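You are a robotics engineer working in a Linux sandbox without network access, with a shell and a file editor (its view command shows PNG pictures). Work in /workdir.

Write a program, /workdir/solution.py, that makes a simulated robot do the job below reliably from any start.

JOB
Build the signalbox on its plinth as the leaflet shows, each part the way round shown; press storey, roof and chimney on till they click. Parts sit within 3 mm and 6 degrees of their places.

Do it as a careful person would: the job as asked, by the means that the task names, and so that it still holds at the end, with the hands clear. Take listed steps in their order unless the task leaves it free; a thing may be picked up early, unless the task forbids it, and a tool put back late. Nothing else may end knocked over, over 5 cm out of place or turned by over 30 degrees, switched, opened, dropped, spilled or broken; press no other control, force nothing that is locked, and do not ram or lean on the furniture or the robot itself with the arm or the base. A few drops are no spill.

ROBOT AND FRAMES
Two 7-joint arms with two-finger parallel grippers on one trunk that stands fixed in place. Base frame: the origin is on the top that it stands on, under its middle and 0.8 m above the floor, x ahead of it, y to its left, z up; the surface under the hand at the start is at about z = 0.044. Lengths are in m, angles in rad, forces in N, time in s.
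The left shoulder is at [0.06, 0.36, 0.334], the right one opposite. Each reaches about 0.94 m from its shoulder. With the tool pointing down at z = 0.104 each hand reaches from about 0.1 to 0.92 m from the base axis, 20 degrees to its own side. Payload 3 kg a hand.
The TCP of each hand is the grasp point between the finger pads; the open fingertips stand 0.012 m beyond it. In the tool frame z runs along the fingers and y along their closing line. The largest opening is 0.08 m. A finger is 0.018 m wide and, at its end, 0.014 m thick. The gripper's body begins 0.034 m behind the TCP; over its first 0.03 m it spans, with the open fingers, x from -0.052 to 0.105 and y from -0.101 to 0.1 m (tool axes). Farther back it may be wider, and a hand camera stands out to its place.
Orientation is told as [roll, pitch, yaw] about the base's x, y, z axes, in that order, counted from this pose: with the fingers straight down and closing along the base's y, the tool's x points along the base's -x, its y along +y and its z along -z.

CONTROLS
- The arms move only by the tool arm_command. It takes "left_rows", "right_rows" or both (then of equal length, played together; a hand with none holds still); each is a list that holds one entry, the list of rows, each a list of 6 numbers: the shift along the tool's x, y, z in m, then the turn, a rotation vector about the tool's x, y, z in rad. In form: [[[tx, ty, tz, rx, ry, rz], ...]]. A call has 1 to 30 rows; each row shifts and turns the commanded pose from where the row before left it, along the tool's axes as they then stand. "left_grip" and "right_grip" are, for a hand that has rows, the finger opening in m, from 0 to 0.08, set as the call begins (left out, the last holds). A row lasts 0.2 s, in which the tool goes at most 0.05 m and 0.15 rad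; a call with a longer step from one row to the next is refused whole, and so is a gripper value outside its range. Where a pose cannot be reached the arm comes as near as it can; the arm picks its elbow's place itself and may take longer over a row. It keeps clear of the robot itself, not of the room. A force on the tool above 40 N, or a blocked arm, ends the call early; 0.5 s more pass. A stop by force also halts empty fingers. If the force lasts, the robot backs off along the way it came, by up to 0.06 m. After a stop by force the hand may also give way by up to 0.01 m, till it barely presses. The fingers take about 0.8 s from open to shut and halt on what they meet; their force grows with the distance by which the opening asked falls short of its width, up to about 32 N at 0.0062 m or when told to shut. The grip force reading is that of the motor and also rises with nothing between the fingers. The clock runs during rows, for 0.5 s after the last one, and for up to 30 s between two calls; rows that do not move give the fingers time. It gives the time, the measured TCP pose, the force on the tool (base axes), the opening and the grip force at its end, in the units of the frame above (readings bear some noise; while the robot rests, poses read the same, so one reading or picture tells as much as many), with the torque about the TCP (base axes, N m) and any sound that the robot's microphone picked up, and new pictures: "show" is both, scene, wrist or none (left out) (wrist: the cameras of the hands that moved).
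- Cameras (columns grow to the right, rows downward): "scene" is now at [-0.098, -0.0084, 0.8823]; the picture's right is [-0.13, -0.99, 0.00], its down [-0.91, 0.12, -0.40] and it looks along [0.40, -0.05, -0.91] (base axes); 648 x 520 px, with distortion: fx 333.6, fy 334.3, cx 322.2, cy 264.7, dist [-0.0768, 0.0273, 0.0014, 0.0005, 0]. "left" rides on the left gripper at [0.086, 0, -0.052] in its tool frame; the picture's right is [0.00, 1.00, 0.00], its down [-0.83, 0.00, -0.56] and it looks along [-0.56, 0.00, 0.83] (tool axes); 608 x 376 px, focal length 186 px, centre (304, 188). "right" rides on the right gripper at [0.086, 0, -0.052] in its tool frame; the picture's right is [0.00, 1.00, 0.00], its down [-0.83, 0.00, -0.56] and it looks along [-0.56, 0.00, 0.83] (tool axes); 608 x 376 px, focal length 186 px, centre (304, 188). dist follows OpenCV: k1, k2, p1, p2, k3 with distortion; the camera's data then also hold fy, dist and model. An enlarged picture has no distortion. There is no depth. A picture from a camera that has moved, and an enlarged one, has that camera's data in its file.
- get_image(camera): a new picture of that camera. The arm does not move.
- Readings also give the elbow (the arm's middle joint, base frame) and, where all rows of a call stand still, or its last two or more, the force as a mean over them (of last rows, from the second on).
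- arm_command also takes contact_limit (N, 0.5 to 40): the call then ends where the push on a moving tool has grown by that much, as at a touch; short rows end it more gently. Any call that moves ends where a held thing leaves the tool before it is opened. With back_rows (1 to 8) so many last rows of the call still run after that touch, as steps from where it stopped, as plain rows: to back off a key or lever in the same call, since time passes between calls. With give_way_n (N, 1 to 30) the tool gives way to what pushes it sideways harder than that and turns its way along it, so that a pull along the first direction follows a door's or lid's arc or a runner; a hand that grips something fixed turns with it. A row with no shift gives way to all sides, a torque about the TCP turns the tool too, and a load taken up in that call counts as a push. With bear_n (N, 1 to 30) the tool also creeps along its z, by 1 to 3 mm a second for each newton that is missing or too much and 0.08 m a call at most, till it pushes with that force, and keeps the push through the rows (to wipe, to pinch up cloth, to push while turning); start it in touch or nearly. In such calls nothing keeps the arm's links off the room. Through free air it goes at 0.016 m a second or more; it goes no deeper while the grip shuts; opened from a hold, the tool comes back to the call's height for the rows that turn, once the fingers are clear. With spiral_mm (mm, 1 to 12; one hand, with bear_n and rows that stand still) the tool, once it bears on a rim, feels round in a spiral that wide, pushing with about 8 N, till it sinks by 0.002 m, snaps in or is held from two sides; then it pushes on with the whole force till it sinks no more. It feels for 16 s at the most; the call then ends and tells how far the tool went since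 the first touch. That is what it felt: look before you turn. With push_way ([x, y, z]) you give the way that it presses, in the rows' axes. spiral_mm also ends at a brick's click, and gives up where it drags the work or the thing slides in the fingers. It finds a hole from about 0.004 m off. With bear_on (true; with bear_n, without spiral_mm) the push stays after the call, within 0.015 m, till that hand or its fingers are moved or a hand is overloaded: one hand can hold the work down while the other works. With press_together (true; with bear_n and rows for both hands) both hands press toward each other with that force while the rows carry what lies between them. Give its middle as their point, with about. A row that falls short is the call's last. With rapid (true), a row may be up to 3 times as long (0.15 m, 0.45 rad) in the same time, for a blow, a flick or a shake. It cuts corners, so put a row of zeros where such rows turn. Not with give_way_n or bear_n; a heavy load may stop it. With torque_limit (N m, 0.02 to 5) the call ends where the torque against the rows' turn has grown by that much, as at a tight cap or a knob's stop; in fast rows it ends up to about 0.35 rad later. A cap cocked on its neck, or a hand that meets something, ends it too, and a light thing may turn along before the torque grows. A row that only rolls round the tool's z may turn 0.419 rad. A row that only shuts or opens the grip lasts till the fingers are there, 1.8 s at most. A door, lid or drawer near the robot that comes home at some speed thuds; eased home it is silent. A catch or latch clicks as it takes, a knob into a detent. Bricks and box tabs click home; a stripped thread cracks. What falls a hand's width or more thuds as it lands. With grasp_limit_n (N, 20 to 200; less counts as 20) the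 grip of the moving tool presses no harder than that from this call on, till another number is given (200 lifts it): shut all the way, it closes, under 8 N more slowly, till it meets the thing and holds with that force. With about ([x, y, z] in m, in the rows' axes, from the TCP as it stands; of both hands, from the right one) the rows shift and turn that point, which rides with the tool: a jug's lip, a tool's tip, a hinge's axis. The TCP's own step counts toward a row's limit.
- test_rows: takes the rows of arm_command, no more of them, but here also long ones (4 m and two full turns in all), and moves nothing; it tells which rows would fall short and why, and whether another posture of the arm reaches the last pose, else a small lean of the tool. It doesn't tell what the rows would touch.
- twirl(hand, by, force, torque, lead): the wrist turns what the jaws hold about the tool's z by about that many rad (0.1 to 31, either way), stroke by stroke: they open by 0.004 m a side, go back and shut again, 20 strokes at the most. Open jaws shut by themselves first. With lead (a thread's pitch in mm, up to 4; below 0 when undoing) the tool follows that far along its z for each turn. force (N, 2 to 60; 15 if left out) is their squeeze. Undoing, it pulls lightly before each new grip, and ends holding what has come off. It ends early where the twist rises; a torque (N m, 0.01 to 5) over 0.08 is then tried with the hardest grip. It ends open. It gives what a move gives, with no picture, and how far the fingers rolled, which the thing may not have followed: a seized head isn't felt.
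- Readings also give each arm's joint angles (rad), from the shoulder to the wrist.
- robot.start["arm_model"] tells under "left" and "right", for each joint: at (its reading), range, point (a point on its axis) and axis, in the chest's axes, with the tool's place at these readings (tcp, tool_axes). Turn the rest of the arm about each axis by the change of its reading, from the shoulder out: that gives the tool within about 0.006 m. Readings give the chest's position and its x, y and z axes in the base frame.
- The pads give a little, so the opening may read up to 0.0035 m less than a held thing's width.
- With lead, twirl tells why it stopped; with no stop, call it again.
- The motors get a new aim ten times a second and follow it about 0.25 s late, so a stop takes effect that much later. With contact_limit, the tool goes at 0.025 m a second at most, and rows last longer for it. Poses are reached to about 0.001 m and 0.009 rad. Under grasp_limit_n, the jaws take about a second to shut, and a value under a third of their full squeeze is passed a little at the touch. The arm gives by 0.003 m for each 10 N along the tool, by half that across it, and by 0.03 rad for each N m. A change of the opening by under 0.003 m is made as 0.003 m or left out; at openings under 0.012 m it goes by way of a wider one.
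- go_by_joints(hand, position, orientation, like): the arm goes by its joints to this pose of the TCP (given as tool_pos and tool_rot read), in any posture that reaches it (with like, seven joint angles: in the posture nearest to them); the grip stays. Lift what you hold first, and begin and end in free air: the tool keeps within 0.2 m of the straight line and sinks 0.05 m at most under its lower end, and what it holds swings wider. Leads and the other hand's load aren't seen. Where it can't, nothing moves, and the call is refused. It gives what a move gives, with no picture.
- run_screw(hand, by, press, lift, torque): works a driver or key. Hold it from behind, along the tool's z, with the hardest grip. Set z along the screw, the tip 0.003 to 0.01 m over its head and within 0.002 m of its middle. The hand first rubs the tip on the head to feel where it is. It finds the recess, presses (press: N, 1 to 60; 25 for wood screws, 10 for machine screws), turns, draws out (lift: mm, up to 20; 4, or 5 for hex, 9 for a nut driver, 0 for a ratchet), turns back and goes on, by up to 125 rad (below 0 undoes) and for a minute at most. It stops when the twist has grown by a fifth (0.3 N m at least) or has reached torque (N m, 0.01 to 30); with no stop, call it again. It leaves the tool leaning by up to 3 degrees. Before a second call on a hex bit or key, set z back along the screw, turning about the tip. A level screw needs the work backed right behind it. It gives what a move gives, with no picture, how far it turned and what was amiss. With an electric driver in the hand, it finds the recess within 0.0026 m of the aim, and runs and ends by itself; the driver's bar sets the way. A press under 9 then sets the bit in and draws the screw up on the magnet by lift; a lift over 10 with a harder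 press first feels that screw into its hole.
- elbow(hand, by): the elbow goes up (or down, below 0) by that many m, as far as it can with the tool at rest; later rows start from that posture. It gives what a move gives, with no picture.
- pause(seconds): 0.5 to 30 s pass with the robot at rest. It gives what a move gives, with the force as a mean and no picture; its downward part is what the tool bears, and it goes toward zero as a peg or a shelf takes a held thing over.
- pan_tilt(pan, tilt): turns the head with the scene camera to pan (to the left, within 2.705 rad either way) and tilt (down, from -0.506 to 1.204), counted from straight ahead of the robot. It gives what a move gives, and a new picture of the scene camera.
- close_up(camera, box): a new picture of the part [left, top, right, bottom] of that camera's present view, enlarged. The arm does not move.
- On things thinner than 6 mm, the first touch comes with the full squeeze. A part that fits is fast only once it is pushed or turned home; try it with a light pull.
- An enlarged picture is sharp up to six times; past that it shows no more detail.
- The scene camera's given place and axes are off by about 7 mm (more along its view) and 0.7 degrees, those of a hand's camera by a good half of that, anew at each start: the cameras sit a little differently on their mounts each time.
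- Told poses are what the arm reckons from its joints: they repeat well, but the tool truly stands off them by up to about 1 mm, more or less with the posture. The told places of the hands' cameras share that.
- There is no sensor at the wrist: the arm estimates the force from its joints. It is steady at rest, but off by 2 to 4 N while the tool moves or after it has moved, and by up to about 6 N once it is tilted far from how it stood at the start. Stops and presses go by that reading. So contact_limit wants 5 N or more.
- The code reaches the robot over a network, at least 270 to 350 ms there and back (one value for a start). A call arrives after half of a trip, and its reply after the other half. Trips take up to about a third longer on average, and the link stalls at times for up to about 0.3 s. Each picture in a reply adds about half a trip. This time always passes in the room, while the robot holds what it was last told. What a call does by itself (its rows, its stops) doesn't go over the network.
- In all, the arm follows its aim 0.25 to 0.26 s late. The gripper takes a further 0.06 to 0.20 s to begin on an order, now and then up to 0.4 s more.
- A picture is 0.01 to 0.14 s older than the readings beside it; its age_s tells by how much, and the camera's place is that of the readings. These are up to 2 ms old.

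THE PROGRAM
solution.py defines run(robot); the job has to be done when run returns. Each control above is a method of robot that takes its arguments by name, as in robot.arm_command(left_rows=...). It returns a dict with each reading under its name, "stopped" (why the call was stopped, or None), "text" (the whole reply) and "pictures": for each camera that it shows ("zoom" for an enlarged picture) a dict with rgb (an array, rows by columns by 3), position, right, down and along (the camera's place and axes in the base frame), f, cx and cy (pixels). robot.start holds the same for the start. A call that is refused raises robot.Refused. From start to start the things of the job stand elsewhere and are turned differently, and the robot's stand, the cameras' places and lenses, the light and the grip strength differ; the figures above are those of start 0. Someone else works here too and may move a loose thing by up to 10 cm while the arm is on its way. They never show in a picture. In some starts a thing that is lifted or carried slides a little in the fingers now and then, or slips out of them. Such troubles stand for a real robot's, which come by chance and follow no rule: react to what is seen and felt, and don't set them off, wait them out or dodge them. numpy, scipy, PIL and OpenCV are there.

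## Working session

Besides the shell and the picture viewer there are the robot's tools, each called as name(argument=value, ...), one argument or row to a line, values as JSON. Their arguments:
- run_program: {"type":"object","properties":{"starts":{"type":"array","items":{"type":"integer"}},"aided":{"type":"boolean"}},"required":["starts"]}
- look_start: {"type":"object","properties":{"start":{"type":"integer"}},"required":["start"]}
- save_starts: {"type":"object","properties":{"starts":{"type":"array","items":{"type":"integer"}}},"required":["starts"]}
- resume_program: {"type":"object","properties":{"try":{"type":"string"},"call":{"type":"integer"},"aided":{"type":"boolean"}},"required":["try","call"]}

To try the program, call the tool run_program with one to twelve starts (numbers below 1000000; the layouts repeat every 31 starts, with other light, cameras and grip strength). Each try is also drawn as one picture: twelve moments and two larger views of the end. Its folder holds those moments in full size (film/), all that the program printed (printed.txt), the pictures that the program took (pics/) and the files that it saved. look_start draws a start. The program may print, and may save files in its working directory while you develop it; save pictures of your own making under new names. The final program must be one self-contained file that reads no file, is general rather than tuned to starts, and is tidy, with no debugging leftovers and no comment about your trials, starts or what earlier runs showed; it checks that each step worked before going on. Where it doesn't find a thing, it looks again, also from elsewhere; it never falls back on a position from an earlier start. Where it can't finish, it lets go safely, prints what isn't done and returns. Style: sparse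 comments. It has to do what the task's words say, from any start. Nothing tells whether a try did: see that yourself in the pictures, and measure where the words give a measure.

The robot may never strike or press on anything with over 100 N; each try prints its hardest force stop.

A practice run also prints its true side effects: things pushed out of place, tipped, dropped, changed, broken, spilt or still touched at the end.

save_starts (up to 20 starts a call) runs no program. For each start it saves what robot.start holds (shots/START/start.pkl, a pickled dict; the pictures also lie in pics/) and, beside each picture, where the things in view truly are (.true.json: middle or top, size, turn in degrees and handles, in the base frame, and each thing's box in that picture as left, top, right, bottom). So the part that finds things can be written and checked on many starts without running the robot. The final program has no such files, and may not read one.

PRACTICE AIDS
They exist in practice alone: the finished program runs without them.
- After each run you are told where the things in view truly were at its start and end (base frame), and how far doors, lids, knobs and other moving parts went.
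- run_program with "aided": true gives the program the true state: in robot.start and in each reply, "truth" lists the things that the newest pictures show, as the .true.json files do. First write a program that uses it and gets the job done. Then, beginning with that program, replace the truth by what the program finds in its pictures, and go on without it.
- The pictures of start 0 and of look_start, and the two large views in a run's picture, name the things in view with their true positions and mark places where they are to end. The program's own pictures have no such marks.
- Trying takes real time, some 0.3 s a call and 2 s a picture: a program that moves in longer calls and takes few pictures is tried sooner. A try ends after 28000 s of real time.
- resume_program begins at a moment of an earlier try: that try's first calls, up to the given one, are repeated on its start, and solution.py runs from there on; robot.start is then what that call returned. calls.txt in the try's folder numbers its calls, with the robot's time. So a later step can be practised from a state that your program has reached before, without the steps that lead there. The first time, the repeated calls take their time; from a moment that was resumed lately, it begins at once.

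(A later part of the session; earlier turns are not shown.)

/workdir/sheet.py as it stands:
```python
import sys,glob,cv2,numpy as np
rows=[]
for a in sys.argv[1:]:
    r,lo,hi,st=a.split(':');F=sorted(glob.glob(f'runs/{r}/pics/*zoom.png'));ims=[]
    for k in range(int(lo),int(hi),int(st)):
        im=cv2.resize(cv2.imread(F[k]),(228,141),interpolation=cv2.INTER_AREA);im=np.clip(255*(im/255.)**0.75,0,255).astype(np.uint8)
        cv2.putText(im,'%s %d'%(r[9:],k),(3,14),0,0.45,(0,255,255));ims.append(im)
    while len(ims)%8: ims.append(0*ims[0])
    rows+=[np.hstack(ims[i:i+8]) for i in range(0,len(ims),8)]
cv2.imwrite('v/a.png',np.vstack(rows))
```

View /workdir/v/a.png

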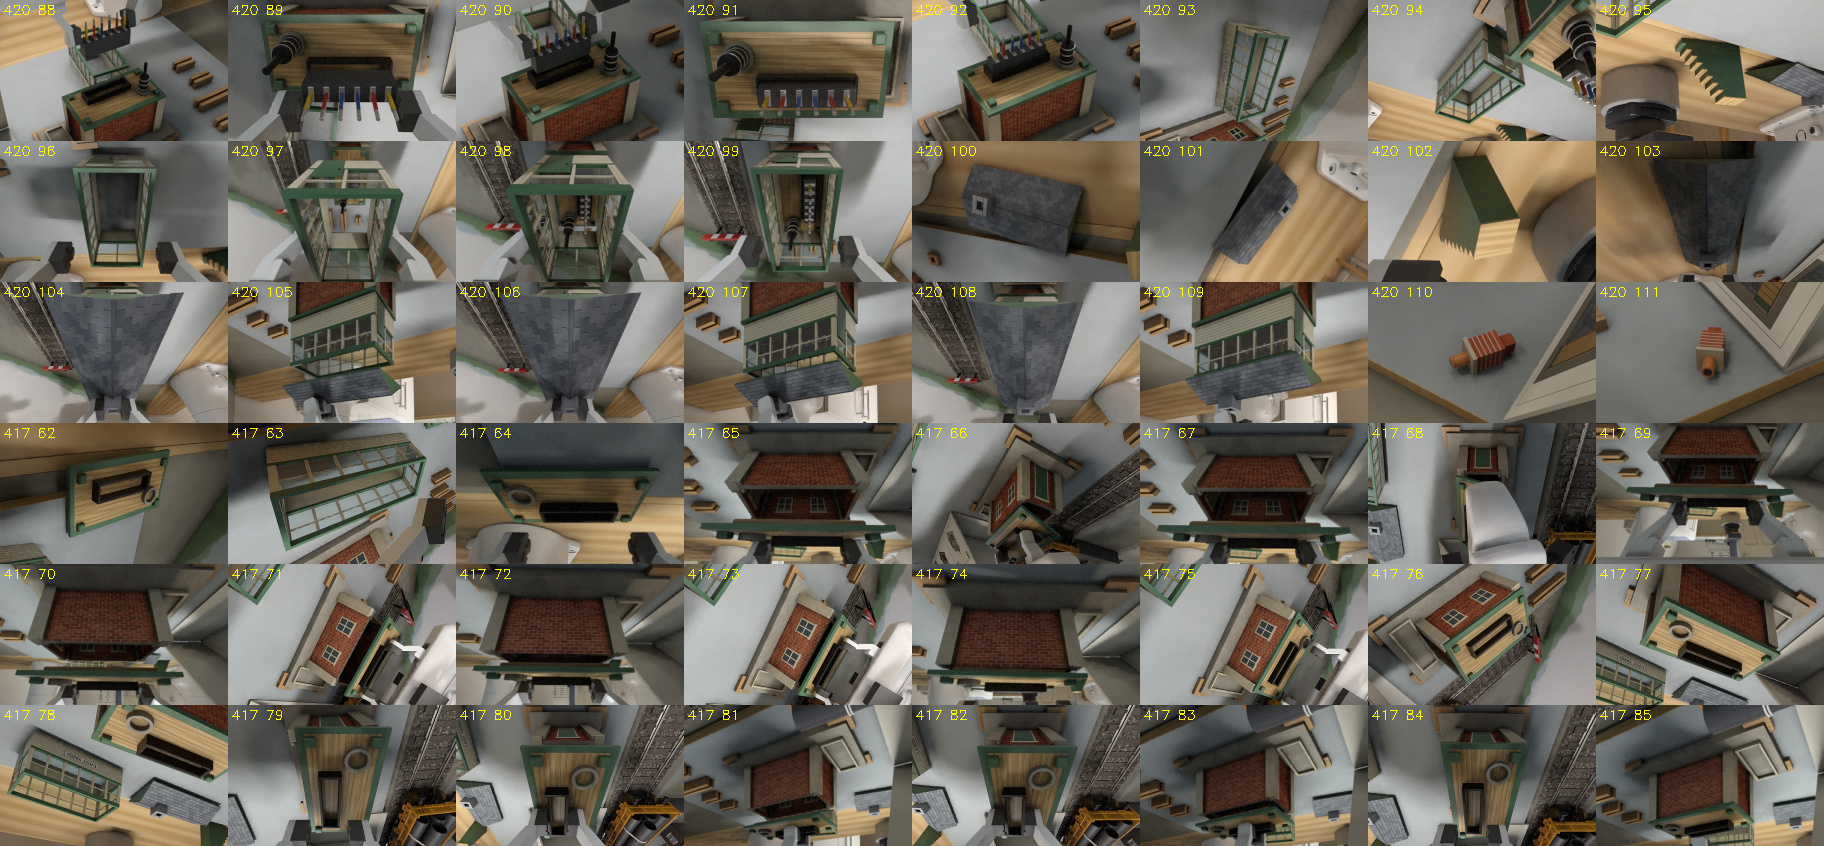

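run_program(
  starts=[421,422,423,424,425,426],
)

```text
start 421: the program ran to its end; ended at 1398 s after 662 calls; force stops 0; side effects: none; picture: runs/046_start421/film.png
truly, at the start (base frame, m): long blind wall middle [0.497, 0.26, 0.044], turned -90.0 degrees; short blind wall middle [0.407, 0.26, 0.044], turned -90.0 degrees; door wall middle [0.362, 0.26, 0.044], turned -90.0 degrees; window wall middle [0.452, 0.26, 0.044], turned -90.0 degrees; plank floor middle [0.239, 0.236, 0.023], turned -178.0 degrees; lever frame middle [0.315, -0.176, 0.034], turned -98.0 degrees; black model heater middle [0.257, -0.31, 0.036], turned -90.0 degrees; glazed storey middle [0.158, -0.2, 0.036], turned -11.0 degrees; slate roof middle [0.24, 0.093, 0.031], turned 106.0 degrees; brick chimney middle [0.312, -0.301, 0.022], turned 27.0 degrees; stick push rod middle [0.655, -0.417, 0.261], turned to 0.0 degrees (shut 0.0, open 80.0); digger stick middle [0.629, -0.412, 0.229], turned to -0.0 degrees (shut 0.0, open 28.0); servo horn middle [0.626, -0.425, 0.238], turned to -0.0 degrees (shut 0.0, open 80.0); stick servo horn middle [0.661, -0.42, 0.237], turned to -0.0 degrees (shut 0.0, open 80.0); servo push rod middle [0.612, -0.422, 0.214], turned to 0.0 degrees (shut 0.0, open 80.0); bucket rocker middle [0.603, -0.405, 0.184], turned to -0.0 degrees (shut 0.0, open 80.0)
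truly, at the end (base frame, m): long blind wall middle [0.456, 0.08, 0.054], turned -90.0 degrees; short blind wall middle [0.429, 0.028, 0.054], turned -180.0 degrees; window wall middle [0.404, 0.08, 0.054], turned -90.0 degrees; plank floor middle [0.429, 0.08, 0.088], turned -90.0 degrees; lever frame middle [0.42, 0.074, 0.108], turned -90.0 degrees; black model heater middle [0.44, 0.116, 0.11], turned -111.0 degrees; green staircase middle [0.425, 0.007, 0.056], turned -90.0 degrees; glazed storey middle [0.429, 0.08, 0.116], turned -90.0 degrees; slate roof middle [0.429, 0.08, 0.156], turned -90.0 degrees; brick chimney middle [0.429, 0.11, 0.185], turned 180.0 degrees
truly, parts that move: stick push rod turns from 0 (shut) to 80 (open) degrees: 0 at the start, 0 to 0 on the way, 0 at the end; digger stick turns from 0 (shut) to 28 (open) degrees: -0 at the start, -0 to -0 on the way, -0 at the end; servo horn turns from 0 (shut) to 80 (open) degrees: -0 at the start, -0 to -0 on the way, -0 at the end; stick servo horn turns from 0 (shut) to 80 (open) degrees: -0 at the start, -0 to -0 on the way, -0 at the end; servo push rod turns from 0 (shut) to 80 (open) degrees: 0 at the start, 0 to 0 on the way, 0 at the end; bucket rocker turns from 0 (shut) to 80 (open) degrees: -0 at the start, -0 to -0 on the way, -0 at the end; yellow wagon fourth wheelset turns from 0 (shut) to 360 (open) degrees: -0 at the start, -0 to -0 on the way, -0 at the end; bucket link turns from 0 (shut) to 80 (open) degrees: 0 at the start, 0 to 0 on the way, 0 at the end
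Trying again, since the roof is no longer where it was.
The signalbox is built.

start 422: the program ran to its end; ended at 1098 s after 550 calls; force stops 0; side effects: none; picture: runs/046_start422/film.png
truly, at the start (base frame, m): long blind wall middle [0.497, 0.26, 0.044], turned -90.0 degrees; short blind wall middle [0.407, 0.26, 0.044], turned -90.0 degrees; door wall middle [0.362, 0.26, 0.044], turned -90.0 degrees; window wall middle [0.452, 0.26, 0.044], turned -90.0 degrees; plank floor middle [0.231, 0.288, 0.023], turned 42.0 degrees; lever frame middle [0.163, 0.045, 0.02], turned 29.0 degrees; black model heater middle [0.257, -0.31, 0.036], turned -90.0 degrees; green staircase middle [0.215, -0.255, 0.046], turned -114.0 degrees; glazed storey middle [0.3, 0.151, 0.042], turned -137.0 degrees; slate roof middle [0.26, -0.094, 0.031], turned -175.0 degrees; brick chimney middle [0.233, -0.356, 0.022], turned 100.0 degrees; digger stick middle [0.629, -0.412, 0.229], turned to -0.0 degrees (shut 0.0, open 28.0); stick push rod middle [0.655, -0.417, 0.261], turned to 0.0 degrees (shut 0.0, open 80.0); servo horn middle [0.626, -0.425, 0.238], turned to -0.0 degrees (shut 0.0, open 80.0); bucket rocker middle [0.603, -0.405, 0.184], turned to -0.0 degrees (shut 0.0, open 80.0); stick servo horn middle [0.661, -0.42, 0.237], turned to -0.0 degrees (shut 0.0, open 80.0)
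truly, at the end (base frame, m): long blind wall middle [0.456, 0.08, 0.054], turned -90.0 degrees; short blind wall middle [0.43, 0.029, 0.054], turned 180.0 degrees; door wall middle [0.43, 0.133, 0.054], turned -180.0 degrees; window wall middle [0.404, 0.08, 0.054], turned -90.0 degrees; plank floor middle [0.43, 0.081, 0.088], turned -90.0 degrees; lever frame middle [0.421, 0.075, 0.108], turned -90.0 degrees; black model heater middle [0.441, 0.117, 0.11], turned -30.0 degrees; green staircase middle [0.425, 0.007, 0.056], turned -90.0 degrees; glazed storey middle [0.43, 0.081, 0.116], turned -90.0 degrees; slate roof middle [0.43, 0.081, 0.156], turned -90.0 degrees; brick chimney middle [0.43, 0.111, 0.185], turned 177.0 degrees
truly, parts that move: digger stick turns from 0 (shut) to 28 (open) degrees: -0 at the start, -0 to -0 on the way, -0 at the end; stick push rod turns from 0 (shut) to 80 (open) degrees: 0 at the start, 0 to 0 on the way, 0 at the end; servo horn turns from 0 (shut) to 80 (open) degrees: -0 at the start, -0 to -0 on the way, -0 at the end; bucket rocker turns from 0 (shut) to 80 (open) degrees: -0 at the start, -0 to -0 on the way, -0 at the end; stick servo horn turns from 0 (shut) to 80 (open) degrees: -0 at the start, -0 to -0 on the way, -0 at the end; yellow wagon fourth wheelset turns from 0 (shut) to 360 (open) degrees: -0 at the start, -0 to -0 on the way, -0 at the end; yellow wagon third wheelset turns from 0 (shut) to 360 (open) degrees: -0 at the start, -0 to -0 on the way, -0 at the end; bucket link turns from 0 (shut) to 80 (open) degrees: 0 at the start, 0 to 0 on the way, 0 at the end
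The signalbox is built.

start 423: the program ran to its end; ended at 1096 s after 569 calls; force stops 0; side effects: none; picture: runs/046_start423/film.png
truly, at the start (base frame, m): long blind wall middle [0.497, 0.31, 0.044], turned -90.0 degrees; short blind wall middle [0.407, 0.31, 0.044], turned -90.0 degrees; door wall middle [0.362, 0.31, 0.044], turned -90.0 degrees; window wall middle [0.452, 0.31, 0.044], turned -90.0 degrees; plank floor middle [0.254, 0.389, 0.021], turned 42.0 degrees; lever frame middle [0.264, -0.141, 0.034], turned 113.0 degrees; black model heater middle [0.257, -0.26, 0.036], turned -90.0 degrees; green staircase middle [0.17, -0.218, 0.032], turned 71.0 degrees; glazed storey middle [0.304, 0.18, 0.042], turned -170.0 degrees; slate roof middle [0.245, 0.069, 0.031], turned -162.0 degrees; brick chimney middle [0.235, -0.216, 0.022], turned -115.0 degrees; tied bundle of pipes middle [0.577, -0.067, 0.072], turned -90.0 degrees; pipe with the small wire loop middle [0.613, -0.055, 0.071], turned -90.0 degrees; model yard hut middle [0.691, -0.036, 0.075], turned -90.0 degrees; yellow wagon middle [0.594, -0.072, 0.04], turned -90.0 degrees; yellow wagon fourth wheelset middle [0.594, 0.041, 0.024], turned to -0.0 degrees (shut 0.0, open 360.0)
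truly, at the end (base frame, m): long blind wall middle [0.456, 0.129, 0.054], turned -90.0 degrees; short blind wall middle [0.43, 0.078, 0.054], turned 180.0 degrees; door wall middle [0.43, 0.182, 0.054], turned 0.0 degrees; window wall middle [0.404, 0.13, 0.054], turned -90.0 degrees; plank floor middle [0.431, 0.13, 0.088], turned -90.0 degrees; lever frame middle [0.422, 0.124, 0.108], turned 90.0 degrees; black model heater middle [0.442, 0.166, 0.11], turned -87.0 degrees; green staircase middle [0.425, 0.056, 0.056], turned -90.0 degrees; glazed storey middle [0.431, 0.13, 0.116], turned -90.0 degrees; slate roof middle [0.431, 0.13, 0.157], turned -90.0 degrees; brick chimney middle [0.431, 0.16, 0.185], turned 0.0 degrees
truly, parts that move: yellow wagon fourth wheelset turns from 0 (shut) to 360 (open) degrees: -0 at the start, -0 to -0 on the way, -0 at the end; digger boom turns from 0 (shut) to 24 (open) degrees: -0 at the start, -0 to -0 on the way, -0 at the end; yellow wagon third wheelset turns from 0 (shut) to 360 (open) degrees: -0 at the start, -0 to -0 on the way, -0 at the end; brown carton left bottom flap turns from 90 (shut) to 0 (open) degrees: 0 at the start, 0 to 0 on the way, 0 at the end; red wagon fourth wheelset turns from 0 (shut) to 360 (open) degrees: 0 at the start, 0 to 0 on the way, 0 at the end; brown carton back bottom flap turns from 90 (shut) to 0 (open) degrees: 0 at the start, 0 to 0 on the way, 0 at the end
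The signalbox is built.

start 424: the program ran to its end; ended at 1342 s after 646 calls; force stops 0; side effects: none; picture: runs/046_start424/film.png
truly, at the start (base frame, m): long blind wall middle [0.497, 0.26, 0.044], turned -90.0 degrees; short blind wall middle [0.407, 0.26, 0.044], turned -90.0 degrees; door wall middle [0.362, 0.26, 0.044], turned -90.0 degrees; window wall middle [0.452, 0.26, 0.044], turned -90.0 degrees; plank floor middle [0.209, 0.32, 0.023], turned -125.0 degrees; lever frame middle [0.299, -0.201, 0.034], turned -127.0 degrees; black model heater middle [0.257, -0.31, 0.036], turned -90.0 degrees; green staircase middle [0.177, -0.129, 0.032], turned -37.0 degrees; glazed storey middle [0.191, 0.106, 0.039], turned 113.0 degrees; slate roof middle [0.219, -0.017, 0.031], turned 8.0 degrees; brick chimney middle [0.256, -0.429, 0.022], turned -55.0 degrees; tied bundle of pipes middle [0.577, -0.116, 0.072], turned -90.0 degrees; pipe with the small wire loop middle [0.613, -0.105, 0.071], turned -90.0 degrees; yellow wagon middle [0.594, -0.122, 0.04], turned -90.0 degrees; model yard hut middle [0.691, -0.086, 0.075], turned -90.0 degrees; leaflet middle [0.44, -0.257, 0.147], turned -90.0 degrees
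truly, at the end (base frame, m): long blind wall middle [0.456, 0.079, 0.054], turned -90.0 degrees; short blind wall middle [0.429, 0.028, 0.054], turned -180.0 degrees; door wall middle [0.43, 0.132, 0.054], turned -180.0 degrees; window wall middle [0.404, 0.079, 0.054], turned -90.0 degrees; plank floor middle [0.43, 0.08, 0.088], turned -90.0 degrees; lever frame middle [0.421, 0.074, 0.108], turned -90.0 degrees; black model heater middle [0.44, 0.116, 0.11], turned -93.0 degrees; green staircase middle [0.425, 0.007, 0.056], turned -90.0 degrees; glazed storey middle [0.43, 0.08, 0.116], turned -90.0 degrees; slate roof middle [0.43, 0.08, 0.156], turned -90.0 degrees; brick chimney middle [0.43, 0.11, 0.185], turned 179.0 degrees
truly, parts that move: yellow wagon fourth wheelset turns from 0 (shut) to 360 (open) degrees: -0 at the start, -0 to -0 on the way, -0 at the end; bucket link turns from 0 (shut) to 80 (open) degrees: 0 at the start, 0 to 0 on the way, 0 at the end; servo push rod turns from 0 (shut) to 80 (open) degrees: 0 at the start, 0 to 0 on the way, 0 at the end; bucket rocker turns from 0 (shut) to 80 (open) degrees: -0 at the start, -0 to -0 on the way, -0 at the end; digger stick turns from 0 (shut) to 28 (open) degrees: -0 at the start, -0 to -0 on the way, -0 at the end; yellow wagon third wheelset turns from 0 (shut) to 360 (open) degrees: -0 at the start, -0 to -0 on the way, -0 at the end; stick push rod turns from 0 (shut) to 80 (open) degrees: 0 at the start, 0 to 0 on the way, 0 at the end; lifting hook turns from 0 (shut) to 70 (open) degrees: -0 at the start, -0 to -0 on the way, -0 at the end
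The signalbox is built.

start 425: the program ran to its end; ended at 1415 s after 714 calls; force stops 0; side effects: none; picture: runs/046_start425/film.png
truly, at the start (base frame, m): long blind wall middle [0.497, 0.26, 0.044], turned -90.0 degrees; short blind wall middle [0.407, 0.26, 0.044], turned -90.0 degrees; door wall middle [0.362, 0.26, 0.044], turned -90.0 degrees; window wall middle [0.452, 0.26, 0.044], turned -90.0 degrees; plank floor middle [0.221, 0.252, 0.023], turned 151.0 degrees; lever frame middle [0.182, -0.221, 0.027], turned -152.0 degrees; black model heater middle [0.257, -0.31, 0.036], turned -90.0 degrees; green staircase middle [0.155, -0.107, 0.032], turned -39.0 degrees; glazed storey middle [0.22, 0.125, 0.042], turned -144.0 degrees; slate roof middle [0.269, -0.048, 0.031], turned -90.0 degrees; brick chimney middle [0.258, -0.422, 0.022], turned 107.0 degrees; stick push rod middle [0.655, -0.417, 0.261], turned to 0.0 degrees (shut 0.0, open 80.0); digger stick middle [0.629, -0.412, 0.229], turned to -0.0 degrees (shut 0.0, open 28.0); stick servo horn middle [0.661, -0.42, 0.237], turned to -0.0 degrees (shut 0.0, open 80.0); servo horn middle [0.626, -0.425, 0.238], turned to -0.0 degrees (shut 0.0, open 80.0); tied bundle of pipes middle [0.577, -0.116, 0.072], turned -90.0 degrees
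truly, at the end (base frame, m): long blind wall middle [0.456, 0.08, 0.054], turned -90.0 degrees; short blind wall middle [0.43, 0.028, 0.054], turned 180.0 degrees; door wall middle [0.43, 0.132, 0.054], turned 180.0 degrees; window wall middle [0.404, 0.08, 0.054], turned -90.0 degrees; plank floor middle [0.43, 0.081, 0.088], turned -90.0 degrees; lever frame middle [0.421, 0.075, 0.108], turned -90.0 degrees; black model heater middle [0.442, 0.117, 0.11], turned -83.0 degrees; green staircase middle [0.425, 0.007, 0.056], turned -90.0 degrees; glazed storey middle [0.43, 0.081, 0.116], turned -90.0 degrees; slate roof middle [0.43, 0.081, 0.157], turned -90.0 degrees; brick chimney middle [0.43, 0.111, 0.185], turned 180.0 degrees
truly, parts that move: stick push rod turns from 0 (shut) to 80 (open) degrees: 0 at the start, 0 to 0 on the way, 0 at the end; digger stick turns from 0 (shut) to 28 (open) degrees: -0 at the start, -0 to -0 on the way, -0 at the end; stick servo horn turns from 0 (shut) to 80 (open) degrees: -0 at the start, -0 to -0 on the way, -0 at the end; servo horn turns from 0 (shut) to 80 (open) degrees: -0 at the start, -0 to -0 on the way, -0 at the end; yellow wagon fourth wheelset turns from 0 (shut) to 360 (open) degrees: -0 at the start, -0 to -0 on the way, -0 at the end; yellow wagon third wheelset turns from 0 (shut) to 360 (open) degrees: -0 at the start, -0 to -0 on the way, -0 at the end; bucket link turns from 0 (shut) to 80 (open) degrees: 0 at the start, 0 to 0 on the way, 0 at the end; servo push rod turns from 0 (shut) to 80 (open) degrees: 0 at the start, 0 to 0 on the way, 0 at the end
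Trying again, since the chimney is no longer where it was.
Trying again, since the left hand met something.
The signalbox is built.

start 426: the program ran to its end; ended at 1356 s after 712 calls; force stops 0; side effects: none; picture: runs/046_start426/film.png
truly, at the start (base frame, m): long blind wall middle [0.497, 0.31, 0.044], turned -90.0 degrees; short blind wall middle [0.407, 0.31, 0.044], turned -90.0 degrees; door wall middle [0.362, 0.31, 0.044], turned -90.0 degrees; window wall middle [0.452, 0.31, 0.044], turned -90.0 degrees; plank floor middle [0.307, 0.354, 0.023], turned -90.0 degrees; lever frame middle [0.171, 0.067, 0.02], turned -162.0 degrees; black model heater middle [0.257, -0.26, 0.036], turned -90.0 degrees; green staircase middle [0.205, -0.162, 0.046], turned -50.0 degrees; glazed storey middle [0.246, 0.141, 0.042], turned 85.0 degrees; slate roof middle [0.247, -0.037, 0.031], turned -93.0 degrees; brick chimney middle [0.3, -0.298, 0.022], turned 85.0 degrees; pipe with the small wire loop middle [0.613, -0.055, 0.071], turned -90.0 degrees; tied bundle of pipes middle [0.577, -0.066, 0.072], turned -90.0 degrees; model yard hut middle [0.691, -0.036, 0.075], turned -90.0 degrees; model goods shed middle [0.755, -0.1, 0.085], turned -90.0 degrees; yellow wagon middle [0.594, -0.072, 0.04], turned -90.0 degrees
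truly, at the end (base frame, m): long blind wall middle [0.456, 0.13, 0.054], turned -90.0 degrees; short blind wall middle [0.43, 0.078, 0.054], turned -180.0 degrees; door wall middle [0.43, 0.182, 0.054], turned -180.0 degrees; window wall middle [0.404, 0.13, 0.054], turned -90.0 degrees; plank floor middle [0.429, 0.131, 0.088], turned -90.0 degrees; lever frame middle [0.421, 0.125, 0.108], turned 90.0 degrees; green staircase middle [0.425, 0.057, 0.056], turned -90.0 degrees; glazed storey middle [0.429, 0.131, 0.116], turned -90.0 degrees; slate roof middle [0.429, 0.131, 0.157], turned -90.0 degrees; brick chimney middle [0.429, 0.161, 0.185], turned -1.0 degrees
truly, parts that move: yellow wagon fourth wheelset turns from 0 (shut) to 360 (open) degrees: -0 at the start, -0 to -0 on the way, -0 at the end; bucket link turns from 0 (shut) to 80 (open) degrees: 0 at the start, 0 to 0 on the way, 0 at the end; bucket rocker turns from 0 (shut) to 80 (open) degrees: -0 at the start, -0 to -0 on the way, -0 at the end; digger stick turns from 0 (shut) to 28 (open) degrees: -0 at the start, -0 to -0 on the way, -0 at the end; lifting hook turns from 0 (shut) to 70 (open) degrees: -0 at the start, -0 to -0 on the way, -0 at the end; digger coupler turns from 0 (shut) to 22 (open) degrees: -0 at the start, -0 to -0 on the way, -0 at the end; yellow wagon third wheelset turns from 0 (shut) to 360 (open) degrees: -0 at the start, -0 to -0 on the way, -0 at the end; yellow wagon coupling loop turns from 0 (shut) to 50 (open) degrees: -0 at the start, -0 to -0 on the way, -0 at the end
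The signalbox is built.
```

```bash
cd /workdir; grep -n -B14 -A6 "hand met something" solution.py | head -90; cat runs/046_start425/printed.txt | head; ls runs/046_start425/pics/*zoom.png | wc -l; python3 sheet.py 046_start421:52:68:1 046_start426:92:108:1 046_start425:120:152:1
```

```text
1015-            path = [start] * (first is not start) + self.route(first, last, scene) + [end] * (last is not end)
1016-            self.trail = self.trail[-6:] + path
1017-            if start is not self.q:
1018-                self.creep(self.kin.forward(start)[0])
1019-            if all(self.swing(a, b) for a, b in zip(path, path[1:])) or self.is_at(self.kin.forward(end)[0], 0.004):
1020-                break
1021-        else:
1022-            raise NoWay('the %s arm strays from its way' % self.name)
1023-        if end is not goal:
1024-            self.creep(self.kin.forward(goal)[0])
1025-
1026-    def creep(self, goal):
1027-        stopped = self.move(goal, step=0.005, contact_limit=12)
1028-        if stopped or not self.is_at(goal, 0.008):
1029:            raise Trouble('the %s hand met something' % self.name)
1030-
1031-    def swing(self, a, b):
1032-        """Go along a straight line of the joints: in short stretches where the robot might choose another way,
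1033-        and by rows where it might choose another posture. Tells whether the arm has kept to the line."""
1034-        tools, length = self.kin.forward(np.linspace(a, b, 11)), np.abs(b - a).max()
1035-        track = tools[:, :3, 3]
Trying again, since the chimney is no longer where it was.
Trying again, since the left hand met something.
The signalbox is built.
154
```

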